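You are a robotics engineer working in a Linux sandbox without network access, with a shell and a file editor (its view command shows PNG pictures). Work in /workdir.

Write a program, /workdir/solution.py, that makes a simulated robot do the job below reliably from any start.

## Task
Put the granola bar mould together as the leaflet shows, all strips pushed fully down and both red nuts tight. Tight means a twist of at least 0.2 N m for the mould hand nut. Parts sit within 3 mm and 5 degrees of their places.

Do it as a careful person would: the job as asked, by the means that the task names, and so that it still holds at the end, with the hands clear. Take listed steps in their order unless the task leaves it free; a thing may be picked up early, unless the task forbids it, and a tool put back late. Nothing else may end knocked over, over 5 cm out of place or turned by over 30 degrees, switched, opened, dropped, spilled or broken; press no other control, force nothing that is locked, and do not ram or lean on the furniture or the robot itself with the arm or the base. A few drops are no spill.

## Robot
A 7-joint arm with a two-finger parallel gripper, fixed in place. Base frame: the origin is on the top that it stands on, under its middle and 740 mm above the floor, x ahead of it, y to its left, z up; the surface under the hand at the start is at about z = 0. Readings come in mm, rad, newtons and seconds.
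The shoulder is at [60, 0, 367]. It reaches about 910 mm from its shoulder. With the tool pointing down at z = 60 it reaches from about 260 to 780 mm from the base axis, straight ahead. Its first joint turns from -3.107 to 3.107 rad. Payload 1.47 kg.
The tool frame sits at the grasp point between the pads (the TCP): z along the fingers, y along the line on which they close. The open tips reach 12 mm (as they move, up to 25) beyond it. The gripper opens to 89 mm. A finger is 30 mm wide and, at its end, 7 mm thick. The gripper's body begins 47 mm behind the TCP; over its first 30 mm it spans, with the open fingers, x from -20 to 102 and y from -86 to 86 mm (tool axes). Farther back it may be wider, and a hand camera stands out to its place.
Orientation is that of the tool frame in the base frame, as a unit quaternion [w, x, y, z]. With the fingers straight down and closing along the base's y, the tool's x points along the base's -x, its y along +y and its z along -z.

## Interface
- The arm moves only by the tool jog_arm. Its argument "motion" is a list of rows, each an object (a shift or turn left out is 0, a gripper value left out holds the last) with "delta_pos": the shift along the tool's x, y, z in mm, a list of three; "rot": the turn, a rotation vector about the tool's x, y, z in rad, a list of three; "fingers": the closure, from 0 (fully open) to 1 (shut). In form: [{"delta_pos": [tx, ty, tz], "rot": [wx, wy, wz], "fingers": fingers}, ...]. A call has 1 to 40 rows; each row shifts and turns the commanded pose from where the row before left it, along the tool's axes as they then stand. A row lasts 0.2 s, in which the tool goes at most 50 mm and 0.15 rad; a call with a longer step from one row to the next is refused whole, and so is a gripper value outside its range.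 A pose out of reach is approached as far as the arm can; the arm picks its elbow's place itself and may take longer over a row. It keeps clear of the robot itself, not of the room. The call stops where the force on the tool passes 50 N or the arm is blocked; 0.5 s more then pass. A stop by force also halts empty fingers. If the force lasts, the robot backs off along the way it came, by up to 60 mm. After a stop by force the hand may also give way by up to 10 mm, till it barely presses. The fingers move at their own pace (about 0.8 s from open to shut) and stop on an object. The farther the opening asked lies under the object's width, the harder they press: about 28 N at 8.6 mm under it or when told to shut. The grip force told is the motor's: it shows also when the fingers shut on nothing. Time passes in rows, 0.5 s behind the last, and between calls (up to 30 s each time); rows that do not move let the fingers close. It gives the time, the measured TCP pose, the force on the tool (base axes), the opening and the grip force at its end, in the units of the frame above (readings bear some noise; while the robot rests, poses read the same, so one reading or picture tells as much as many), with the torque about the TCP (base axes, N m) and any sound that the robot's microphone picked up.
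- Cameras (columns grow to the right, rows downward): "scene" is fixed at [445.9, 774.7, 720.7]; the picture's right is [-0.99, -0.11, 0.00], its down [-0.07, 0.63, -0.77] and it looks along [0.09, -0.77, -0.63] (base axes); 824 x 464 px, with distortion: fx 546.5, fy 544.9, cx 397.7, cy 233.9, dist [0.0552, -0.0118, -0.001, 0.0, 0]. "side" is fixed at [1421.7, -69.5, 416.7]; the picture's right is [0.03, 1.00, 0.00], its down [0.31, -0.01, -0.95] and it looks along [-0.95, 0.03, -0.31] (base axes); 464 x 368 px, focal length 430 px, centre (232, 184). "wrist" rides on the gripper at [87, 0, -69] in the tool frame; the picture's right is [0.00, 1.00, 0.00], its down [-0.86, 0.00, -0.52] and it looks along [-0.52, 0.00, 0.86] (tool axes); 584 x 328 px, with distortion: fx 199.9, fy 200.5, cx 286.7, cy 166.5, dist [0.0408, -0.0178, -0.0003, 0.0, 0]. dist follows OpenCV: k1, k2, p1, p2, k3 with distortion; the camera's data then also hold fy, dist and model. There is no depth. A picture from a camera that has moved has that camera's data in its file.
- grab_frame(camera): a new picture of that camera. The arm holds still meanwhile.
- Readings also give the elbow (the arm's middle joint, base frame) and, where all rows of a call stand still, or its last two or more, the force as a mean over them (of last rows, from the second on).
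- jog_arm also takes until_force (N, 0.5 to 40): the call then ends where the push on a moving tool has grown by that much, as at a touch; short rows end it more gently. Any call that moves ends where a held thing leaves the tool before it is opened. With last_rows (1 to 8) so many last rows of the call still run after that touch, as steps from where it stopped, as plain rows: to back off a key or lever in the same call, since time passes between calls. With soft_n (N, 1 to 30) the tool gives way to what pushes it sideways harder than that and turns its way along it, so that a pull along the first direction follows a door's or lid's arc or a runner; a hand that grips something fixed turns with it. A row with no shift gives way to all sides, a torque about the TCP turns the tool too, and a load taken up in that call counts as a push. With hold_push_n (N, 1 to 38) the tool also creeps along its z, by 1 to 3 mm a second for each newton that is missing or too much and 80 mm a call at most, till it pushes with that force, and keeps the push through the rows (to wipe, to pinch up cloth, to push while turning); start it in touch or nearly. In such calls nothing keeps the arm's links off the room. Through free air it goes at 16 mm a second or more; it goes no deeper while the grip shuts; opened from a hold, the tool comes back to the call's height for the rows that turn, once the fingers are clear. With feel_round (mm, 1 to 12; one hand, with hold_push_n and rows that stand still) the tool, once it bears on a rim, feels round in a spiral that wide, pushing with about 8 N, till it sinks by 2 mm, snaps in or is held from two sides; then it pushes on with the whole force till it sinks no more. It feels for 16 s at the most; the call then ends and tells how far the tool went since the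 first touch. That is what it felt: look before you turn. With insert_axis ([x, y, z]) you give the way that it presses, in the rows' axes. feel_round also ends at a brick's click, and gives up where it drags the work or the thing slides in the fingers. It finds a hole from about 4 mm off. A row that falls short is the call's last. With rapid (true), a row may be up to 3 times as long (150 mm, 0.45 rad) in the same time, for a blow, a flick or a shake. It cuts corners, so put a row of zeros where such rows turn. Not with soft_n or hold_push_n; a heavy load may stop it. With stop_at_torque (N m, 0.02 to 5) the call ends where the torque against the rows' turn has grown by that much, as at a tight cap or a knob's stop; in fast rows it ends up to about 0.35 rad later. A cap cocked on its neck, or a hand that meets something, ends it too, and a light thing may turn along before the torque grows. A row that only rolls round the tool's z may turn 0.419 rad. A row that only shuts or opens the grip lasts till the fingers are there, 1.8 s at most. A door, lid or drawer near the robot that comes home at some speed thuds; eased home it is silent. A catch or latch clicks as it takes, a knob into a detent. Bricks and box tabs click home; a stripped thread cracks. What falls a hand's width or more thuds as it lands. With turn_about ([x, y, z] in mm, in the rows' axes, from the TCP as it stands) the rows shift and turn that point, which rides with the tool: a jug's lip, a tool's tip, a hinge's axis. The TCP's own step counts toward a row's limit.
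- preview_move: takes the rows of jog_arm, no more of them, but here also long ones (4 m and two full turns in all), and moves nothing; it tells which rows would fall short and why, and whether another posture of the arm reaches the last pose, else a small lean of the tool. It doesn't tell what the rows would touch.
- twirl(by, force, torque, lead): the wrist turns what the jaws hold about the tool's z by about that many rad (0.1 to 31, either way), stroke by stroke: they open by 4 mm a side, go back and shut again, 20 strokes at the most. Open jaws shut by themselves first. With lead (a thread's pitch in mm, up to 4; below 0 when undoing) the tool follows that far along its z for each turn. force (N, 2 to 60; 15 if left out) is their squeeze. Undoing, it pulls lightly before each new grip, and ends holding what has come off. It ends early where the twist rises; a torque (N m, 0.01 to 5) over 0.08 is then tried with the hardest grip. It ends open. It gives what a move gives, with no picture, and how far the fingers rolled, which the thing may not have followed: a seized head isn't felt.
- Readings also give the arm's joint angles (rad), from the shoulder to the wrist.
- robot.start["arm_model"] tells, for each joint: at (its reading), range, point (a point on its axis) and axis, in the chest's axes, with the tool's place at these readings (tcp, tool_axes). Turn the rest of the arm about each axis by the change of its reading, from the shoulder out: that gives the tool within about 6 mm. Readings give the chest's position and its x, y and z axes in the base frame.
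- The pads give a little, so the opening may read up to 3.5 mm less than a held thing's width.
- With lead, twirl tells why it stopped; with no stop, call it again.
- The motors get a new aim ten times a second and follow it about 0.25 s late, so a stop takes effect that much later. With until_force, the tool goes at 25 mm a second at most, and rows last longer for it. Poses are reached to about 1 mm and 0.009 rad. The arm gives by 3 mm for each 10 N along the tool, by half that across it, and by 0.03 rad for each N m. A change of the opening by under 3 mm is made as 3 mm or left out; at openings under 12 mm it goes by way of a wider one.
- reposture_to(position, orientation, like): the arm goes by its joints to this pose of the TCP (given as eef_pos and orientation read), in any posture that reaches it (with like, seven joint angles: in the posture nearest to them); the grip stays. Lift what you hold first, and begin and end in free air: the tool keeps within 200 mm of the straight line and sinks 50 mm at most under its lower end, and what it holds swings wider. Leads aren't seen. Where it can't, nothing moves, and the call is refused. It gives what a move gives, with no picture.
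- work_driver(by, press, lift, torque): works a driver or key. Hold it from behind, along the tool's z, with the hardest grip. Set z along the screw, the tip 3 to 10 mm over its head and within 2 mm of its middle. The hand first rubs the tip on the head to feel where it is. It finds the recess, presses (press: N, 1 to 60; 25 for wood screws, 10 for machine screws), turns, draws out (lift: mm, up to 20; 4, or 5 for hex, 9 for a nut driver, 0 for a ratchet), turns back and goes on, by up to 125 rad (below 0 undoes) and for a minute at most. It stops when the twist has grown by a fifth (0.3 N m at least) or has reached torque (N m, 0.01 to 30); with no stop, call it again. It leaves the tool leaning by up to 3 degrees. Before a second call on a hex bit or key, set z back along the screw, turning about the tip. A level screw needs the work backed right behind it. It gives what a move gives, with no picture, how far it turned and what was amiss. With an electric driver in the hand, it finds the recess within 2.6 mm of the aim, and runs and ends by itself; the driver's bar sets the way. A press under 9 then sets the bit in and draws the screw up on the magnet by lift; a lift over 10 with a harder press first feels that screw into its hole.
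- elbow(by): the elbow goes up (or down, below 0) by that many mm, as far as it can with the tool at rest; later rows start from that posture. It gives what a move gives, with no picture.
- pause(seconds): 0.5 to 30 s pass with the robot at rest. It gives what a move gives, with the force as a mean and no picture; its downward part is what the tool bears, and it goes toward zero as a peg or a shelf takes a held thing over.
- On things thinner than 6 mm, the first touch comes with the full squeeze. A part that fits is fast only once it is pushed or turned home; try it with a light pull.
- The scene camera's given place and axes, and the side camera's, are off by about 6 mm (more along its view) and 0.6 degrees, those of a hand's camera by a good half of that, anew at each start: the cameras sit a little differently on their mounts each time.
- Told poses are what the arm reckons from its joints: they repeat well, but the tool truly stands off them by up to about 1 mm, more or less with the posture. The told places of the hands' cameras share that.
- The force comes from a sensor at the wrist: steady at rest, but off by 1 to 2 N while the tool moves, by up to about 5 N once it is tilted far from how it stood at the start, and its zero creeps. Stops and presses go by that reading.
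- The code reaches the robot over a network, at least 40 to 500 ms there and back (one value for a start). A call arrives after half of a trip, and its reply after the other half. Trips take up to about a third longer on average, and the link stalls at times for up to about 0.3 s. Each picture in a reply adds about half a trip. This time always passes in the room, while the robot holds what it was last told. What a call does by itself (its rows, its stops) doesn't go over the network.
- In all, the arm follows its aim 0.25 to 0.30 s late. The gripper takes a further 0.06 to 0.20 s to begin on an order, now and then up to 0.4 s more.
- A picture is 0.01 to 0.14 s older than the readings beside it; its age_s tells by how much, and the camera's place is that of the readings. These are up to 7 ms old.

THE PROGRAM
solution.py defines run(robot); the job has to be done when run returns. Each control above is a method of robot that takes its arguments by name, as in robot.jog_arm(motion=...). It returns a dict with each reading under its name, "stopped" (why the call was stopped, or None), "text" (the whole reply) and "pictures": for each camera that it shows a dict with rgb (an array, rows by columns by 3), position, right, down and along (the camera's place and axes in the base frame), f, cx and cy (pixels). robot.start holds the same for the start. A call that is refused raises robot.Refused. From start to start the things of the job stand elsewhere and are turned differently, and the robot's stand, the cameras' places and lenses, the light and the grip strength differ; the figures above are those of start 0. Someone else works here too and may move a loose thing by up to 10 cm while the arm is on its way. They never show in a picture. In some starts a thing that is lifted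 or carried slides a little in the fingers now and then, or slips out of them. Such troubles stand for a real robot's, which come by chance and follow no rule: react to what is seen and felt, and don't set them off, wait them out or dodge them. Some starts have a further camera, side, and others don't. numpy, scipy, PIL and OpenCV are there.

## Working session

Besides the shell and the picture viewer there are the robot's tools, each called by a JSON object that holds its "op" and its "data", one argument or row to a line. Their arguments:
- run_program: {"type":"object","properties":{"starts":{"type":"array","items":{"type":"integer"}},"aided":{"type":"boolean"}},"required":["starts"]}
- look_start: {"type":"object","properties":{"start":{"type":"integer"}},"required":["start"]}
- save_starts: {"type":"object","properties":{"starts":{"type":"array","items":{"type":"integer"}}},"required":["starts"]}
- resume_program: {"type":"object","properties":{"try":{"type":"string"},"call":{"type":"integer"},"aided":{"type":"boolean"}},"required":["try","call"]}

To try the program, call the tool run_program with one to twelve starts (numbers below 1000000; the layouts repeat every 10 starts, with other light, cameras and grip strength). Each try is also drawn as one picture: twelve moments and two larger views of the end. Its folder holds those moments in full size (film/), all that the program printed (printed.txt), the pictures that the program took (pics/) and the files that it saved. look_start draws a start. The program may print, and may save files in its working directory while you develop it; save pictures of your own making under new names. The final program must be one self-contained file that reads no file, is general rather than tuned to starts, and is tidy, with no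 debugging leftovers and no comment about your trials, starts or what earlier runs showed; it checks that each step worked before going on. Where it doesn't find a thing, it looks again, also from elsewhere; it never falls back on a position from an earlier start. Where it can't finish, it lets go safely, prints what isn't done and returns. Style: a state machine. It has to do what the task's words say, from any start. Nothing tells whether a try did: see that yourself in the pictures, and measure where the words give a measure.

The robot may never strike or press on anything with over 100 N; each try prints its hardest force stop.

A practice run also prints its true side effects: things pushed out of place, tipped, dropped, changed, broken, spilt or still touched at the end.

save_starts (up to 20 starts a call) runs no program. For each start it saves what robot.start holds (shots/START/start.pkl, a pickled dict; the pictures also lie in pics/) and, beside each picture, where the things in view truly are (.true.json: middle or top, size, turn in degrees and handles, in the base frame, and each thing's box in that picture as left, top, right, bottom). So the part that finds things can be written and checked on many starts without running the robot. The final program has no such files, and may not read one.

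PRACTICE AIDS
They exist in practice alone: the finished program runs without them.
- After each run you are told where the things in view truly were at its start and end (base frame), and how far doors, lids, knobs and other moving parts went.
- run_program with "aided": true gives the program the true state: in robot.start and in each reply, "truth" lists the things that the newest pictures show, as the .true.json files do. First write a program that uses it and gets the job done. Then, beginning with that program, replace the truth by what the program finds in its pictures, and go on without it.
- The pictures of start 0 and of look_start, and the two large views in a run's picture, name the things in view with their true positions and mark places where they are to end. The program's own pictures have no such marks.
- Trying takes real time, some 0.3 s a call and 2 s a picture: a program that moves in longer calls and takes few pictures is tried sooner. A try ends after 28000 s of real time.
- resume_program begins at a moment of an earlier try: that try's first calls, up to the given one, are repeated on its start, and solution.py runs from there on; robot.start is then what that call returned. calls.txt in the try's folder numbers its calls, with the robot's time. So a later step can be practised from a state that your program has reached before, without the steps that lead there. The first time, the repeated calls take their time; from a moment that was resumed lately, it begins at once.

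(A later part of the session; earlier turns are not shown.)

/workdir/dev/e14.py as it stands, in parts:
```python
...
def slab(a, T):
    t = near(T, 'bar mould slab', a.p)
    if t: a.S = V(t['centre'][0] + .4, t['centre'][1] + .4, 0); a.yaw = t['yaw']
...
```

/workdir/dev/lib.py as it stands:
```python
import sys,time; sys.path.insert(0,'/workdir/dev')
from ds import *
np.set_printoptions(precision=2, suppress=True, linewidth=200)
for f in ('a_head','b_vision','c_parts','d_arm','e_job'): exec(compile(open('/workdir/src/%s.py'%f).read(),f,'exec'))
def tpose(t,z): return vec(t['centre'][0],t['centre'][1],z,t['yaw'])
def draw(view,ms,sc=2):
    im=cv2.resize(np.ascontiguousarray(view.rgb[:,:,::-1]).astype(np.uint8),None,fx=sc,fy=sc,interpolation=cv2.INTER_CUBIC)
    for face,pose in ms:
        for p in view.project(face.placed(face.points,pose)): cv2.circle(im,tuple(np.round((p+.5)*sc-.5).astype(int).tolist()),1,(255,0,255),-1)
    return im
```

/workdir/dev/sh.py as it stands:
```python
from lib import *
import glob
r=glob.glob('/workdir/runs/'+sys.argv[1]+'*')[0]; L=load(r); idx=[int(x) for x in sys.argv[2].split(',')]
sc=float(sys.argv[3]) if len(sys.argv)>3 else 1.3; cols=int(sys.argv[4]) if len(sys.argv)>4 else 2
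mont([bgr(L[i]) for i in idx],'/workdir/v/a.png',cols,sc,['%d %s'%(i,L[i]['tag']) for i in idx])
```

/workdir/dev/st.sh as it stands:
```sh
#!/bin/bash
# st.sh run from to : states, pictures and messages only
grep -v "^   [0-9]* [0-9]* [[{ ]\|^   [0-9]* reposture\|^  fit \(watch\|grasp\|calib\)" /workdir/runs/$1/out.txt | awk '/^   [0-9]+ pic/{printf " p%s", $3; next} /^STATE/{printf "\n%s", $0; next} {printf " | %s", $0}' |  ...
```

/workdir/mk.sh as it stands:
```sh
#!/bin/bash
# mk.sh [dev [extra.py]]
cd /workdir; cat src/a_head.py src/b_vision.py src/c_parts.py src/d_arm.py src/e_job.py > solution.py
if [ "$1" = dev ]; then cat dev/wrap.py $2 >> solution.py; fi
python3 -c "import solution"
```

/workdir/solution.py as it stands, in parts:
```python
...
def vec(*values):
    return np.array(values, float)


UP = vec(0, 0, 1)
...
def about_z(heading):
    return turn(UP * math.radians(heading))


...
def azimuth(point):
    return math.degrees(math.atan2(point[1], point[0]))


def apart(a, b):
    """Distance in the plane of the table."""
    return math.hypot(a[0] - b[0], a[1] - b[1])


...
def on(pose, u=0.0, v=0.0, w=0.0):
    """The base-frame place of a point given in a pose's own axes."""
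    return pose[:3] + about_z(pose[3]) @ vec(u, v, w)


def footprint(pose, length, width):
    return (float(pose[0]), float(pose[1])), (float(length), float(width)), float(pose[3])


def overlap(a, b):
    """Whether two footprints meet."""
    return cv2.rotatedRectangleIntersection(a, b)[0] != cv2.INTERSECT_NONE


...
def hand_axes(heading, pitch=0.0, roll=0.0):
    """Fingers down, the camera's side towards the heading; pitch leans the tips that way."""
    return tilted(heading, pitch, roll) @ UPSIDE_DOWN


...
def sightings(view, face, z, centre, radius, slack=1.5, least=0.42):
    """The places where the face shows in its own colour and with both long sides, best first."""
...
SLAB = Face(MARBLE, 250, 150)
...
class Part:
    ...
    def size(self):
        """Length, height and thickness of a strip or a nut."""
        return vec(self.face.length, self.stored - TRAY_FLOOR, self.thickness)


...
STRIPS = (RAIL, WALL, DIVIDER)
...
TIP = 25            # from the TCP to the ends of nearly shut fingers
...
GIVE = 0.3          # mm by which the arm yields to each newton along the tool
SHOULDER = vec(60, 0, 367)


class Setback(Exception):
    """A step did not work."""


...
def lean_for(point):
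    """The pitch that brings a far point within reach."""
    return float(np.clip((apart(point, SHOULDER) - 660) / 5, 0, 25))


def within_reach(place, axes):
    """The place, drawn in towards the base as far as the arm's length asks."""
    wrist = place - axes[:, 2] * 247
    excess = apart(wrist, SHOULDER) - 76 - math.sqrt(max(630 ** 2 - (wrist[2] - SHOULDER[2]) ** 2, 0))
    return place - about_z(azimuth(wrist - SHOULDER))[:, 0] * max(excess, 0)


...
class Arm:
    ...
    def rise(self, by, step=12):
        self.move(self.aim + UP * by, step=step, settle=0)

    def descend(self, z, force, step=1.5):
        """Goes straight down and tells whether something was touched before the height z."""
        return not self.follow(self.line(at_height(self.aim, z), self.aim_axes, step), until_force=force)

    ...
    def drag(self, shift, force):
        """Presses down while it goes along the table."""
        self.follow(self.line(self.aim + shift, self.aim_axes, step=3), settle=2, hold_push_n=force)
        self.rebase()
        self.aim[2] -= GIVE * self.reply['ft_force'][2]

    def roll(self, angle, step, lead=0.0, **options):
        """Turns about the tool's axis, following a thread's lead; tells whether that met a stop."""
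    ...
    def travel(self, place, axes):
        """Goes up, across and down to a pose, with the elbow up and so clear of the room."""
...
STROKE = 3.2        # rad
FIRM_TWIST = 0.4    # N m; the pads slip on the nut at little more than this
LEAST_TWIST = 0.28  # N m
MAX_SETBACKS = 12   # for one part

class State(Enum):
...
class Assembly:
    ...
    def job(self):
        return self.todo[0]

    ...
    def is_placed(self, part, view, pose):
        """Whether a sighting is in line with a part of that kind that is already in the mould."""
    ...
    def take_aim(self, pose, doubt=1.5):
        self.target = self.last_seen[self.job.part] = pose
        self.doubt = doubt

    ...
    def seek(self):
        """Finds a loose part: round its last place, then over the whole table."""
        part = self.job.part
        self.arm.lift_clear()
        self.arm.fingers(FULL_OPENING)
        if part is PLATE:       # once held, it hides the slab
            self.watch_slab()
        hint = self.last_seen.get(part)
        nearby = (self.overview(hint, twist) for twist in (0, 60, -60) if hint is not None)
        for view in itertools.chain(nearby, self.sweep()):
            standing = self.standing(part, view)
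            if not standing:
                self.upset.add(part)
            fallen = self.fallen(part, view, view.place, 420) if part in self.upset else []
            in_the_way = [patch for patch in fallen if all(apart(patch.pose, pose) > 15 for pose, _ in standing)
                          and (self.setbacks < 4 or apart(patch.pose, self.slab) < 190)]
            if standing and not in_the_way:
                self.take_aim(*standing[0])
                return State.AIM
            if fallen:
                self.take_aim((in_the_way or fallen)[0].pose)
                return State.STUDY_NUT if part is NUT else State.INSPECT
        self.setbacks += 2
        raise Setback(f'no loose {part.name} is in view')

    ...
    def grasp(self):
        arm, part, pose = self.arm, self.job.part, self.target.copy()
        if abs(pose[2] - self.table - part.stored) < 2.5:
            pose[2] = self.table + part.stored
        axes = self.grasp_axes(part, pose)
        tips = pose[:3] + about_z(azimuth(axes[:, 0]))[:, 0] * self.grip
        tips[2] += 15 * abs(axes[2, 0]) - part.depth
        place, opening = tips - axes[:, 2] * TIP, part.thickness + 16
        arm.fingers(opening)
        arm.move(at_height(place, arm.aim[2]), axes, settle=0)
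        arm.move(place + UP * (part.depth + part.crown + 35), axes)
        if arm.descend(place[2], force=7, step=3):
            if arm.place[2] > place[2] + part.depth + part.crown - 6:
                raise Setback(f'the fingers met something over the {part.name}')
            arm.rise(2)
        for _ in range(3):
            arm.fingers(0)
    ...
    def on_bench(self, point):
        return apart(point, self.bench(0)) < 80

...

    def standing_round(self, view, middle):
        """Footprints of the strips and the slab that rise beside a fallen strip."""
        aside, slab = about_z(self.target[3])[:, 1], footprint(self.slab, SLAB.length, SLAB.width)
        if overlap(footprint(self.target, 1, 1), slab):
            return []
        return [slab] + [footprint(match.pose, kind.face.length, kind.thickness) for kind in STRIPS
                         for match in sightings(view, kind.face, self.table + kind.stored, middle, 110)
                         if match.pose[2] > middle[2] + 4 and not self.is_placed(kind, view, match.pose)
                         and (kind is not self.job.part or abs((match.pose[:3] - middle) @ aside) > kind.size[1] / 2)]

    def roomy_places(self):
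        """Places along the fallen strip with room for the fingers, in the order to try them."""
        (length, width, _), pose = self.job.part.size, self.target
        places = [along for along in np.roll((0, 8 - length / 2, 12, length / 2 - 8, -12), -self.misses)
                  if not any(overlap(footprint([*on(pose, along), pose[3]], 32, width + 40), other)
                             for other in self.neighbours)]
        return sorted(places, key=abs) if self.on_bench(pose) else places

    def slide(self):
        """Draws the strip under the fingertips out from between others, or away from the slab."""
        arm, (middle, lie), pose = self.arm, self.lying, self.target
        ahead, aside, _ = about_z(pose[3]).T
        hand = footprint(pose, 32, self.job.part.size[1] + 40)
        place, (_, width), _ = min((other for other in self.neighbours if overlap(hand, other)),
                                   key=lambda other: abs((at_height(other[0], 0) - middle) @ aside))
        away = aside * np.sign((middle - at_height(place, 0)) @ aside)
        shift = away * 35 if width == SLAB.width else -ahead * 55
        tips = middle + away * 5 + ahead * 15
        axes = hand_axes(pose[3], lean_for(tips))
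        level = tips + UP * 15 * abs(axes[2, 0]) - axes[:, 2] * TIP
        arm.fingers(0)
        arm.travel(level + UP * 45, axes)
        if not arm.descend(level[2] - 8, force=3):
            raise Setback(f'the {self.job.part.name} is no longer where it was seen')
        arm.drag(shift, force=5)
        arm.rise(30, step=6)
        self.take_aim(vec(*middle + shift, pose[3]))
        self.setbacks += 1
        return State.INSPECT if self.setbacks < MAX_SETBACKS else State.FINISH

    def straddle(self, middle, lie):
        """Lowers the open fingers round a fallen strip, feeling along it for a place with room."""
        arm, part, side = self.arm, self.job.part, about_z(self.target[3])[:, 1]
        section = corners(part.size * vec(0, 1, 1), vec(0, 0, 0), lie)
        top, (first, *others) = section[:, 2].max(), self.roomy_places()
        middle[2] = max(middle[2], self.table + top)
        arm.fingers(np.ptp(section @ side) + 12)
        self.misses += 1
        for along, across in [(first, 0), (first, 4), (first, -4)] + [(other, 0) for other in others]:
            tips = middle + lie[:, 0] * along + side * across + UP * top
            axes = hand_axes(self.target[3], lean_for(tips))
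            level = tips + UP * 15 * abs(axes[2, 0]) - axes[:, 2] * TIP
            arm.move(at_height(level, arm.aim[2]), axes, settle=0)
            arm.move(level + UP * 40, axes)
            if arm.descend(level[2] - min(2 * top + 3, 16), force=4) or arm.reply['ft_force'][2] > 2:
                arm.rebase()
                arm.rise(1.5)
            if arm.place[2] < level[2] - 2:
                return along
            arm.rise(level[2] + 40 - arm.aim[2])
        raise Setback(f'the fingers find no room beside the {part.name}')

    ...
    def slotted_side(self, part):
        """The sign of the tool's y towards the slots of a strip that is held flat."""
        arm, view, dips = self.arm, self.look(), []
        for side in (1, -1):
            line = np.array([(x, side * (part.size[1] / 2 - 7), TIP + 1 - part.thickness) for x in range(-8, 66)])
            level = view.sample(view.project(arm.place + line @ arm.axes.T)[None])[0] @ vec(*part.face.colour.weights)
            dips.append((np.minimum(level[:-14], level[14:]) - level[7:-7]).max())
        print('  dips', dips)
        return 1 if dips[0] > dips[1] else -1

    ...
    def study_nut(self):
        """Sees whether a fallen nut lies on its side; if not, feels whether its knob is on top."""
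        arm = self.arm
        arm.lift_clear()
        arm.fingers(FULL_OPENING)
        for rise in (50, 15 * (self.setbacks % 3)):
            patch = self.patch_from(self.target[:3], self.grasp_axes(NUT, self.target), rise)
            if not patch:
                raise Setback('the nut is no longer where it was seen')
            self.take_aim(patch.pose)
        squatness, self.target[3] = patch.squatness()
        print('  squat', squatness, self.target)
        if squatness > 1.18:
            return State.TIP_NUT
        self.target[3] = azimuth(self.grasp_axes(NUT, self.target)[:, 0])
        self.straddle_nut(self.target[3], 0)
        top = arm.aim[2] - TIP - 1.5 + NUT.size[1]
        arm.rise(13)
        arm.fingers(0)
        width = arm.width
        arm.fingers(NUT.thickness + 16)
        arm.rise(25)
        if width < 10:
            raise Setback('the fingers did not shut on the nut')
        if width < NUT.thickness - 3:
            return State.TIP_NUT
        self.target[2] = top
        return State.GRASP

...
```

{"op": "resume_program", "data": {
  "try": "037_start51",
  "call": 442
}}

```text
start 51: the program ran to its end; ended at 1378 s after 206 calls; force stops 0; side effects: none; picture: runs/041_start51/film.png
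truly, at the start (base frame, mm): end wall middle [796.0, -198.0, 19.0], turned 130.0 degrees; bar divider middle [772.0, -218.0, 19.0], turned 130.0 degrees; end wall middle [748.0, -238.0, 19.0], turned 130.0 degrees; bar divider middle [724.0, -257.0, 19.0], turned 130.0 degrees; bar divider middle [700.0, -277.0, 19.0], turned 130.0 degrees; bar divider middle [676.0, -297.0, 19.0], turned 130.0 degrees; long rail middle [652.0, -317.0, 22.0], turned 130.0 degrees; long rail middle [628.0, -336.0, 22.0], turned 130.0 degrees; long rail middle [604.0, -356.0, 22.0], turned 130.0 degrees; pressing plate middle [301.0, 189.0, 21.0], turned 138.0 degrees; clamp bar middle [216.0, 118.0, 20.0], turned 138.0 degrees; mould hand nut middle [400.0, 231.0, 14.0], turned 138.0 degrees; mould hand nut middle [334.0, 292.0, 14.0], turned 138.0 degrees; bar mould fittings tray middle [277.0, 184.0, 8.0], turned 138.0 degrees
truly, at the end (base frame, mm): end wall middle [403.0, -14.0, 37.0], turned -135.0 degrees; bar divider middle [474.0, -85.0, 37.0], turned -135.0 degrees; end wall middle [522.0, -133.0, 37.0], turned -135.0 degrees; bar divider middle [747.0, -256.0, 16.0], turned 123.0 degrees; bar divider middle [451.0, -62.0, 37.0], turned -135.0 degrees; bar divider middle [428.0, -39.0, 37.0], turned -135.0 degrees; long rail middle [426.0, -111.0, 34.0], turned 135.0 degrees; long rail middle [499.0, -37.0, 34.0], turned 135.0 degrees; long rail middle [462.0, -74.0, 34.0], turned 135.0 degrees; pressing plate middle [301.0, 189.0, 21.0], turned 138.0 degrees; clamp bar middle [216.0, 118.0, 20.0], turned 138.0 degrees; mould hand nut middle [400.0, 231.0, 14.0], turned 138.0 degrees; mould hand nut middle [334.0, 292.0, 14.0], turned 138.0 degrees; bar mould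 slab middle [463.0, -74.0, 53.0], turned 135.0 degrees; bar mould leaflet middle [294.0, -279.0, 133.0], turned 134.0 degrees; bar mould parts tray middle [679.0, -286.0, 7.0], turned 123.0 degrees
CASE 7
divider: slipped out of the fingers in FLIP
RETRIEVE: the fingers did not shut on the divider
RETRIEVE: the fingers did not shut on the divider
```

```bash
cd /workdir; sed -i 's/substr($0,1,210)/substr($0,1,330)/' dev/st.sh; dev/st.sh 040_start40 | sed 's/\[0\.[0-9]*, [0-9., ]*\]//'; dev/st.sh 041_start51| sed 's/\[0\.[0-9]*, [0-9., ]*\]//'; awk '/^STATE /{f=0} /^STATE (RETRIEVE|LAY_FLAT)/{f=1} f' runs/040_start40/out.txt | cut -c1-175 | head -40
```

```text
1:  | CASE 3
2: SEEK end wall call 0 p0
3: INSPECT end wall call 4 [ 749.2 -154.38 12.8 135. ] p1 p2 p3 p4 | box [ 749.29 -153.69 17.25] [-45.71 7.51 -11.79 0.31]  | nb [[463, -74, 250, 150, 135], [733, -215, 132, 8, 132], [756, -194, 132, 5, 132], [710, -236, 132, 5, 132]] places [-58]
4: RETRIEVE end wall call 19 
5: LAY_FLAT end wall call 27 | end wall: slipped out of the fingers in LAY_FLAT
6: SEEK end wall call 28 p5
7: INSPECT end wall call 32 [750.29 -87.66 12.8 164.41] p6 p7 p8 p9 | box [750.47 -88.36 13.89] [-14.58 -7.68 -23.77 0.62]  | nb [[463, -74, 250, 150, 135], [758, -196, 132, 5, 132]] places [0, -58, 12, 58, -12]
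8: RETRIEVE end wall call 47 
9: LAY_FLAT end wall call 54 | end wall: slipped out of the fingers in LAY_FLAT
10: SEEK end wall call 55 p10
11: INSPECT end wall call 60 [768.08 -34.22 12.8 159.33] p11 p12 p13 p14 | box [769.4 -32.92 6.87] [-19.82 -2.36 0.93 0.71]  | nb [[463, -74, 250, 150, 135]] places [0, -58, 12, 58, -12]
12: RETRIEVE end wall call 76 
13: LAY_FLAT end wall call 83 
14: INSPECT end wall call 90 [547.91 12.06 12.8 -44.89] p15 p16 p17 p18 p19 | box [548.49 14.32 4.83] [-50.69 1.13 9.64 0.55]  | nb [[463, -74, 250, 150, 135]] places [0, 12, -12, -58, 58]
15: RETRIEVE end wall call 106 
16: FLIP end wall call 114 p20 | dips [(2.1570312500000313), (74.47021484375)]
17: STAND end wall call 122 
18: AIM end wall call 132 [547.95 12.02 28.8 135.14] p21
19: GRASP end wall call 134 [551.47 8.61 28.29 135.21] p22
20: CARRY end wall call 141 p23
21: SEAT end wall call 144 
22: CHECK end wall call 151 | end wall is in place
1:  | CASE 7
2: SEEK divider call 0 p0
3: INSPECT divider call 5 [524.27 -0.61 13.3 136.3 ] p1 p2 p3 p4 p5 | box [524.37 -1.22 3.96] [-44.2 -0.14 -10.19 0.35]  | nb [[463, -74, 250, 150, 135]] places []
4: SLIDE divider call 22 
5: INSPECT divider call 28 [548.77 23.88 3.96 -44.2 ] p6 p7 p8 p9 p10 | box [548.39 23.09 3.55] [-43.88 -1.2 -8.77 0.3 ]  | nb [[463, -74, 250, 150, 135]] places [0, 12, -12, -58, 58]
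6: RETRIEVE divider call 40 
7: FLIP divider call 48 p11 | dips [(1.9078124999999773), (148.151171875)] | divider: slipped out of the fingers in FLIP
8: SEEK divider call 56 p12
9: INSPECT divider call 59 [ 575.56 -174.52 13.3 59.04] p13 p14 p15 p16 p17 | box [ 574.96 -175.51 18.85] [57.96 6.45 17. 0.44]  | nb [[463, -74, 250, 150, 135]] places [-58]
10: RETRIEVE divider call 76 | RETRIEVE: the fingers did not shut on the divider
11: INSPECT divider call 84 [ 574.96 -175.51 33.85 57.96] p18 p19 p20 p21 p22 | box [ 592.59 -190.77 13.92] [46.78 3.24 16.51 0.29]  | nb [[463, -74, 250, 150, 135]] places [-58, 12, 58, -12, 0]
12: RETRIEVE divider call 101 | RETRIEVE: the fingers did not shut on the divider
13: INSPECT divider call 109 [ 592.59 -190.77 28.92 46.78] p23 p24 p25 p26 p27 | box [ 599.52 -197.59 12.58] [47.41 3.21 14.72 0.41]  | nb [[463, -74, 250, 150, 135]] places [12, 58, -12, 0, -58]
14: RETRIEVE divider call 121 
15: LAY_FLAT divider call 128 
16: INSPECT divider call 137 [548.56 11.31 13.3 -44.94] p28 p29 p30 p31 p32 | box [547.7 13.48 3.4 ] [-43.91 -0.19 -7.6 0.29]  | nb [[463, -74, 250, 150, 135]] places [0, 12, -12, -58, 58]
17: RETRIEVE divider call 155 
18: FLIP divider call 163 p33 | dips [(0.4583984374999659), (138.378125)]
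19: STAND divider call 171 
20: AIM divider call 181 [548.56 11.28 29.3 135.05] p34
21: GRASP divider call 183 [547.95 11.91 28.41 135.15] p35
22: CARRY divider call 190 p36
23: SEAT divider call 193 
24: CHECK divider call 200 | divider is in place
STATE RETRIEVE end wall call 19 
   20 1  [659.4, -183.9, 184.6] F [-0.6, -0.1, 0.0] Tz 0.03 w 42.8 t 314.4 J [  0  31 -16 107  -5  26  36]  
   21 3  [709.2, -112.5, 184.7] F [-0.7, -0.2, -0.1] Tz 0.01 w 42.8 t 315.8 J [-5 46 -7 74  6 60 33]  
   22 5  [709.5, -113.2, 81.7] F [-0.2, -0.2, 0.2] Tz 0.0 w 42.8 t 317.5 J [-6 56 -6 75  7 50 32]  
   23 38 {'until_force': 4} [709.9, -113.5, 27.0] F [-0.2, -0.7, 0.5] Tz 0.01 w 42.8 t 326.1 J [-6 63 -6 72  7 46 32] stopped in row 38: the force on the tool changed by as mu
   24 1  [710.0, -113.3, 28.2] F [-0.1, -0.1, 0.2] Tz 0.01 w 42.8 t 327.0 J [-6 62 -6 72  7 46 32]  
   25 1  [709.9, -113.4, 28.2] F [-0.3, -0.1, 0.8] Tz 0.02 w 29.9 t 328.3 J [-6 62 -6 72  7 46 32]  
   26 5  [709.6, -113.2, 35.1] F [0.0, -0.3, -0.2] Tz 0.01 w 29.9 t 329.9 J [-6 61 -6 72  7 46 32]  
   27 2  [709.6, -113.3, 50.8] F [0.0, -0.5, -0.4] Tz 0.0 w 29.9 t 331.0 J [-6 59 -6 73  7 48 32]  
STATE LAY_FLAT end wall call 27 
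   28 5  [709.2, -112.8, 179.7] F [-0.1, -0.4, 0.3] Tz 0.01 w 0.0 t 333.0 J [-5 46 -7 74  6 60 33] stopped in row 5: the held thing left the tool; the commanded pose is now t 
end wall: slipped out of the fingers in LAY_FLAT
STATE RETRIEVE end wall call 47 
   48 1  [686.5, -158.0, 200.0] F [-0.7, -0.1, 0.0] Tz 0.02 w 42.8 t 357.6 J [-11  30  -3 105   2  25   1]  
   49 3  [747.7, -87.7, 201.3] F [0.1, -0.4, 0.3] Tz 0.01 w 42.8 t 358.9 J [-6 46 -2 72  1 54  7]  
   50 5  [747.1, -87.2, 90.6] F [-0.4, -0.3, 0.3] Tz 0.02 w 42.8 t 360.6 J [-6 56 -2 74  1 43  7]  
   51 38 {'until_force': 4} [747.1, -86.9, 33.2] F [-0.6, -0.3, 0.2] Tz 0.02 w 42.8 t 368.9 J [-6 63 -2 71  1 38  7]  
   52 1  [747.4, -87.6, 34.1] F [-0.2, -1.4, 1.9] Tz 0.0 w 30.8 t 370.7 J [-6 63 -2 71  1 38  7]  
   53 5  [747.4, -86.7, 39.6] F [-0.1, -0.2, 0.0] Tz 0.01 w 30.8 t 372.4 J [-6 63 -2 71  1 39  7]  
   54 2  [747.2, -87.1, 54.5] F [-0.4, -0.3, -0.7] Tz 0.01 w 30.8 t 373.5 J [-6 61 -2 72  1 40  7]  
STATE LAY_FLAT end wall call 54 
   55 5  [747.3, -87.2, 151.0] F [-0.3, -0.2, 0.1] Tz 0.0 w 0.0 t 375.0 J [-5 50 -2 74  1 49  7] stopped in row 4: the held thing left the tool; the commanded pose is now t 
end wall: slipped out of the fingers in LAY_FLAT
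STATE RETRIEVE end wall call 76 
   77 1  [699.1, -98.2, 170.3] F [-0.3, 0.0, 0.1] Tz 0.01 w 42.1 t 401.6 J [ -3  34  -6 104  -3  22  16]  
   78 3  [765.4, -32.1, 170.9] F [-0.4, -0.6, 0.3] Tz 0.02 w 42.1 t 402.9 J [ 0 50 -3 72 -1 49 19]  
   79 5  [765.6, -31.3, 78.7] F [-0.7, 0.0, 0.0] Tz 0.01 w 42.1 t 404.6 J [ 0 59 -3 71 -1 40 20]  
   80 35 {'until_force': 4} [764.4, -31.1, 25.4] F [-0.3, 0.0, 0.0] Tz 0.0 w 42.1 t 412.3 J [ 0 66 -3 68 -1 36 20]  
   81 1  [765.1, -30.8, 26.5] F [-1.1, -0.2, 2.1] Tz -0.01 w 29.9 t 413.6 J [ 0 66 -3 68 -1 36 20]  
   82 5  [764.4, -30.6, 32.3] F [-0.5, -0.3, -0.2] Tz 0.01 w 29.9 t 415.2 J [ 0 65 -3 69 -1 37 19]  
   83 2  [764.8, -30.5, 47.2] F [-0.4, -0.2, -0.1] Tz 0.01 w 29.9 t 416.3 J [ 0 63 -3 70 -1 38 19]  
STATE LAY_FLAT end wall call 83 
   84 5  [764.4, -30.9, 179.3] F [-0.9, -0.4, 0.0] Tz 0.02 w 29.9 t 418.2 J [ 0 49 -3 72 -1 49 19]  
   85 10  [554.7, 19.3, 178.9] F [-0.2, 0.0, 0.1] Tz 0.02 w 29.9 t 420.9 J [ 20  31 -14 100  -8  70  56]  
   86 5  [555.6, 19.2, 70.5] F [-0.4, 0.2, 0.0] Tz 0.02 w 29.9 t 422.6 J [ 19  43 -12 100  -7  58  58]  
   87 27 {'until_force': 4} [555.7, 18.7, 41.1] F [-0.3, -0.4, 1.2] Tz 0.01 w 29.9 t 426.7 J [ 19  47 -12  99  -7  55  59] stopped in row 18: the force on the tool changed by 
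   88 1  [554.5, 19.2, 45.2] F [-0.2, -0.1, 0.1] Tz 0.01 w 29.9 t 427.6 J [ 19  46 -12 100  -7  55  58]  
   89 1  [554.7, 19.2, 45.2] F [-0.4, -0.2, 0.4] Tz 0.01 w 38.0 t 428.8 J [ 19  46 -12 100  -7  55  58]  
   90 5  [554.9, 19.1, 75.0] F [-0.3, 0.1, 0.2] Tz 0.02 w 38.0 t 430.4 J [ 19  43 -13 101  -7  58  58]  
STATE RETRIEVE end wall call 106 
```

```bash
cd /workdir; awk '/^STATE /{f=0} /^STATE (RETRIEVE|FLIP)/{f=1} f' runs/041_start51/out.txt | cut -c1-175 | sed -n 1,42p; cd dev;  python3 sh.py 041_start51 11,13,18,33 1.2 2
```

```text
STATE RETRIEVE divider call 40 
   41 1  [459.4, -7.7, 240.3] F [0.5, 0.3, 0.6] Tz -0.05 w 42.7 t 1032.5 J [ 31 -14 -27 150 -39  35  78]  
   42 3  [548.7, 23.3, 239.8] F [0.7, 0.2, 0.7] Tz -0.03 w 42.7 t 1034.1 J [ 34  11 -32 120   8  51  41]  
   43 7  [548.3, 23.0, 73.6] F [0.6, 0.3, 0.9] Tz -0.02 w 42.7 t 1036.5 J [ 26  33 -22 123  25  28  29]  
   44 35 {'until_force': 4} [548.7, 22.6, 23.9] F [0.5, 0.1, 1.3] Tz -0.01 w 42.7 t 1044.5 J [ 22  40 -17 120  29  23  26] stopped in row 35: the force on the tool changed by 
   45 1  [548.7, 22.7, 25.0] F [0.5, -0.1, 1.0] Tz -0.01 w 42.7 t 1045.7 J [ 23  40 -17 120  29  23  26]  
   46 1  [548.8, 22.8, 25.2] F [0.5, 0.3, 1.2] Tz -0.02 w 30.1 t 1047.3 J [ 23  40 -17 120  29  23  26]  
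   47 5  [548.4, 22.9, 32.1] F [0.6, 0.0, 0.9] Tz -0.02 w 30.1 t 1049.3 J [ 23  39 -18 121  28  24  26]  
   48 2  [548.1, 22.8, 46.9] F [0.6, 0.5, 0.6] Tz -0.02 w 30.1 t 1050.7 J [ 24  37 -19 122  27  25  27]  
STATE FLIP divider call 48 
   49 pic 11
  dips [np.float64(1.9078124999999773), np.float64(148.151171875)]
   50 8  [548.5, 22.1, 275.7] F [0.8, 0.0, 0.9] Tz -0.02 w 30.1 t 1054.0 J [ 34   8 -32 118   5  56  43]  
   51 11  [584.0, -194.0, 275.2] F [0.5, 0.1, 0.7] Tz -0.03 w 30.1 t 1057.1 J [  6  22 -31 100  13  61 -56]  
   52 15  [584.2, -194.1, 275.1] F [1.2, 1.1, -0.1] Tz -0.3 w 30.1 t 1061.1 J [ 57  69 -56 121 -87  66  85]  
   53 1  [583.9, -194.4, 274.8] F [1.5, 1.3, 0.2] Tz -0.35 w 30.1 t 1062.3 J [ 57  69 -56 121 -87  66  85]  
   54 2  [584.1, -194.3, 274.6] F [1.3, 0.9, 0.5] Tz -0.3 w 1.0 t 1064.3 J [ 57  69 -56 121 -87  66  85]  
   55 1  [584.1, -194.3, 274.6] F [1.3, 1.2, 0.3] Tz -0.33 w 1.0 t 1065.5 J [ 57  69 -56 121 -87  66  85]  
   56 15  [584.1, -193.8, 274.8] F [0.6, 0.1, 1.0] Tz -0.02 w 1.0 t 1069.5 J [  6  22 -30 100  12  61 -55]  
divider: slipped out of the fingers in FLIP
STATE RETRIEVE divider call 76 
   77 1  [625.7, -254.5, 210.0] F [0.9, -0.2, 0.9] Tz 0.02 w 42.3 t 1102.9 J [ -11   39  -27   86   41   65 -112]  
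   78 3  [543.4, -225.1, 209.4] F [0.6, 0.0, 1.1] Tz -0.02 w 42.3 t 1104.5 J [ 11  25 -40 111  21  51 -97]  
   79 6  [544.7, -224.5, 84.2] F [0.7, -0.2, 1.1] Tz -0.02 w 42.3 t 1106.6 J [   4   40  -30  112   32   37 -105]  
   80 38 {'until_force': 4} [544.7, -224.6, 34.6] F [0.5, 0.3, 1.8] Tz -0.03 w 42.7 t 1114.8 J [   1   46  -25  110   35   32 -107] stopped in row 36: the force on the tool ch
   81 1  [544.8, -224.6, 35.9] F [0.9, 0.0, 1.2] Tz -0.02 w 42.3 t 1116.1 J [   1   46  -25  110   35   32 -107]  
   82 1  [545.6, -225.6, 39.2] F [1.1, -0.9, 5.8] Tz -0.03 w 0.0 t 1118.2 J [   1   45  -26  110   35   32 -107]  
   83 5  [544.6, -223.9, 43.2] F [0.7, -0.1, 1.0] Tz -0.02 w 0.0 t 1119.7 J [   1   45  -26  110   35   33 -106] stopped in row 4: the held thing left the tool; the commanded 
   84 1  [544.6, -224.1, 42.9] F [0.6, 0.0, 1.3] Tz -0.03 w 42.3 t 1121.2 J [   1   45  -26  110   35   33 -106]  
RETRIEVE: the fingers did not shut on the divider
STATE RETRIEVE divider call 101 
   102 1  [623.4, -256.4, 225.2] F [0.7, -0.3, 1.4] Tz 0.01 w 41.6 t 1148.5 J [  -7   39  -33   86   44   68 -112]  
   103 3  [553.0, -233.0, 225.4] F [0.5, 0.0, 1.5] Tz -0.03 w 41.6 t 1150.1 J [ 16  29 -48 107  26  56 -90]  
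   104 6  [552.9, -232.6, 82.2] F [0.4, 0.0, 1.4] Tz -0.03 w 41.6 t 1152.3 J [  8  44 -36 108  39  41 -98]  
   105 38 {'until_force': 4} [553.1, -232.7, 34.6] F [0.1, 0.0, 2.1] Tz -0.01 w 42.0 t 1160.2 J [   5   50  -31  106   42   37 -100] stopped in row 35: the force on the tool c
   106 1  [553.1, -232.6, 35.8] F [0.5, -0.1, 1.1] Tz -0.01 w 41.6 t 1161.4 J [   5   49  -31  106   42   37 -100]  
   107 1  [553.0, -232.4, 36.0] F [0.4, -0.2, 1.6] Tz -0.02 w 0.0 t 1163.4 J [   5   49  -31  106   42   37 -100]  
   108 5  [553.2, -232.5, 38.5] F [0.4, 0.0, 1.0] Tz -0.03 w 0.0 t 1164.4 J [   5   49  -31  106   42   37 -100] stopped in row 1: the held thing left the tool; the commanded 
   109 1  [553.0, -232.4, 38.3] F [0.7, 0.0, 1.0] Tz -0.02 w 41.6 t 1166.2 J [   5   49  -31  106   42   37 -100]  
RETRIEVE: the fingers did not shut on the divider
STATE RETRIEVE divider call 121 
   122 1  [624.8, -279.6, 240.3] F [0.8, -0.1, 0.6] Tz 0.01 w 42.0 t 1186.3 J [  -4   39  -39   86   48   67 -104]  
```

View /workdir/v/a.png

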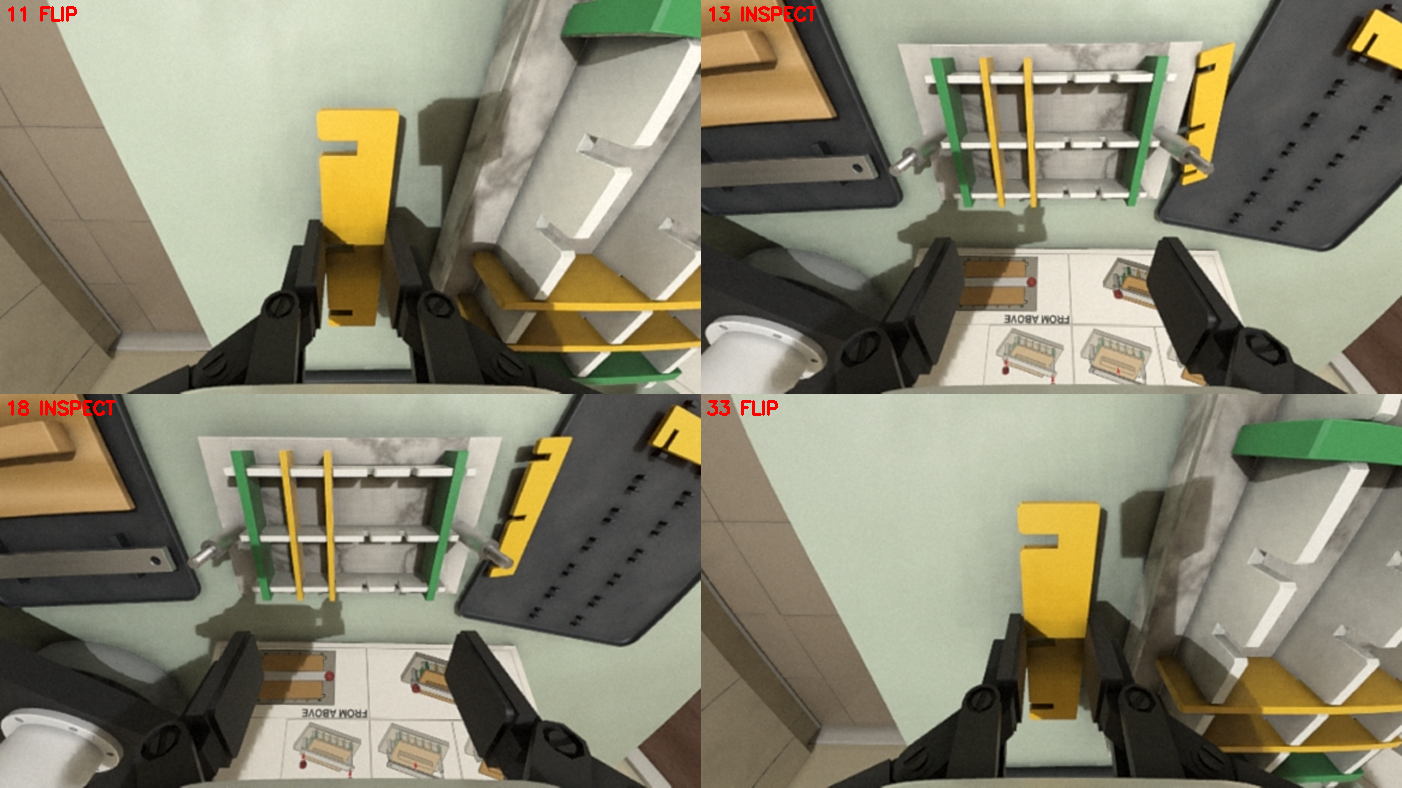

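```bash
cd /workdir; python3 - <<'EOF'
def sub(path, a, b):
    s=open(path).read(); assert s.count(a)==1, (path,a); open(path,'w').write(s.replace(a,b))
A,B,C,D,E=['src/%s.py'%n for n in ('a_head','b_vision','c_parts','d_arm','e_job')]
sub(E,"        print('  dips', dips)\n","")
sub(E,"        print('  squat', squatness, self.target)\n","")
sub(E,"FIRM_TWIST = 0.4    # N m; the pads slip on the nut at little more than this\nLEAST_TWIST = 0.28  # N m\n",
      "FIRM_TWIST = 0.4    # N m, aimed at\nLEAST_TWIST = 0.28  # N m, accepted\n")
sub(D,'''SHOULDER = vec(60, 0, 367)
''','''SHOULDER = vec(60, 0, 367)
WRIST_REACH = 630   # from the shoulder, with the elbow still bent
WRIST_OFFSET = 76
HAND_LENGTH = 247   # from the wrist to the TCP
PAD_WIDTH = 30
''')
sub(D,'''    wrist = place - axes[:, 2] * 247
    excess = apart(wrist, SHOULDER) - 76 - math.sqrt(max(630 ** 2 - (wrist[2] - SHOULDER[2]) ** 2, 0))
    return place - about_z(azimuth(wrist - SHOULDER))[:, 0] * max(excess, 0)
''','''    wrist = place - axes[:, 2] * HAND_LENGTH - SHOULDER
    excess = math.hypot(*wrist[:2]) - WRIST_OFFSET - math.sqrt(max(WRIST_REACH ** 2 - wrist[2] ** 2, 0))
    return place - about_z(azimuth(wrist))[:, 0] * max(excess, 0)


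def tcp_for(tips, axes):
    """The TCP's place when the lowest corner of the fingers is level with that point."""
    return tips + UP * PAD_WIDTH / 2 * abs(axes[2, 0]) - axes[:, 2] * TIP
''')
sub(E,'''        tips = pose[:3] + about_z(azimuth(axes[:, 0]))[:, 0] * self.grip
        tips[2] += 15 * abs(axes[2, 0]) - part.depth
        place, opening = tips - axes[:, 2] * TIP, part.thickness + 16
''','''        tips = pose[:3] + about_z(azimuth(axes[:, 0]))[:, 0] * self.grip - UP * part.depth
        place, opening = tcp_for(tips, axes), part.thickness + 16
''')
sub(E,'''            level = tips + UP * 15 * abs(axes[2, 0]) - axes[:, 2] * TIP
''','''            level = tcp_for(tips, axes)
''')
old=open(E).read()
i=old.index('    def standing_round('); j=old.index('    def straddle(self')
new='''    def standing_round(self, view, middle):
        """Footprints of the slab and of the strips that stand round a fallen one."""
        aside, found = about_z(self.target[3])[:, 1], [footprint(self.slab, SLAB.length, SLAB.width)]
        if overlap(footprint(self.target, 1, 1), found[0]):
            return []
        for kind in STRIPS:
            for match in sightings(view, kind.face, self.table + kind.stored, middle, 110):
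                itself = kind is self.job.part and abs((match.pose[:3] - middle) @ aside) < kind.size[1] / 2
                if match.pose[2] > middle[2] + 4 and not itself and not self.is_placed(kind, view, match.pose):
                    found.append(footprint(match.pose, kind.face.length, kind.thickness))
        return found

    def in_the_way(self, along):
        """The neighbours that the fingers would meet at this place along the fallen strip."""
        fingers = footprint([*on(self.target, along), self.target[3]], PAD_WIDTH + 2, self.job.part.size[1] + 40)
        return [other for other in self.neighbours if overlap(fingers, other)]

    def roomy_places(self):
        """Places along the fallen strip with room for the fingers, in the order to try them."""
        end = self.job.part.size[0] / 2 - 8
        places = [along for along in np.roll((0, -end, 12, end, -12), -self.misses) if not self.in_the_way(along)]
        return sorted(places, key=abs) if self.on_bench(self.target) else places

    def slide(self):
        """Draws the strip, under the fingertips, out from between others or away from the slab."""
        arm, middle, heading = self.arm, self.lying[0], self.target[3]
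        ahead, aside, _ = about_z(heading).T
        gap, width = min((((middle[:2] - place) @ aside[:2], size[1]) for place, size, _ in self.in_the_way(0)),
                         key=lambda neighbour: abs(neighbour[0]))
        away = aside * np.sign(gap)
        shift = away * 35 if width == SLAB.width else -ahead * 55
        tips = middle + away * 5 + ahead * 15
        axes = hand_axes(heading, lean_for(tips))
        level = tcp_for(tips, axes)
        arm.fingers(0)
        arm.travel(level + UP * 45, axes)
        if not arm.descend(level[2] - 8, force=3):
            raise Setback(f'the {self.job.part.name} is no longer where it was seen')
        arm.drag(shift, force=5)
        arm.rise(30, step=6)
        self.take_aim(vec(*middle + shift, heading))
        self.setbacks += 1
        return State.INSPECT if self.setbacks < MAX_SETBACKS else State.FINISH

'''
open(E,'w').write(old[:i]+new+old[j:])
s=open(E).read()
s=s.replace('''            in_the_way = [patch for patch in fallen if all(apart(patch.pose, pose) > 15 for pose, _ in standing)
                          and (self.setbacks < 4 or apart(patch.pose, self.slab) < 190)]
            if standing and not in_the_way:''','''            astray = [patch for patch in fallen if all(apart(patch.pose, pose) > 15 for pose, _ in standing)
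                      and (self.setbacks < 4 or apart(patch.pose, self.slab) < 190)]
            if standing and not astray:''').replace('(in_the_way or fallen)','(astray or fallen)')
open(E,'w').write(s)
EOF
./mk.sh; awk 'length>116{print FILENAME": "FNR": "length}' solution.py; python3 -m pyflakes solution.py 2>&1 | head; ./mk.sh dev; cp -r src src_v6
```

```text
solution.py: 1259: 118
python3.13: No module named pyflakes
```

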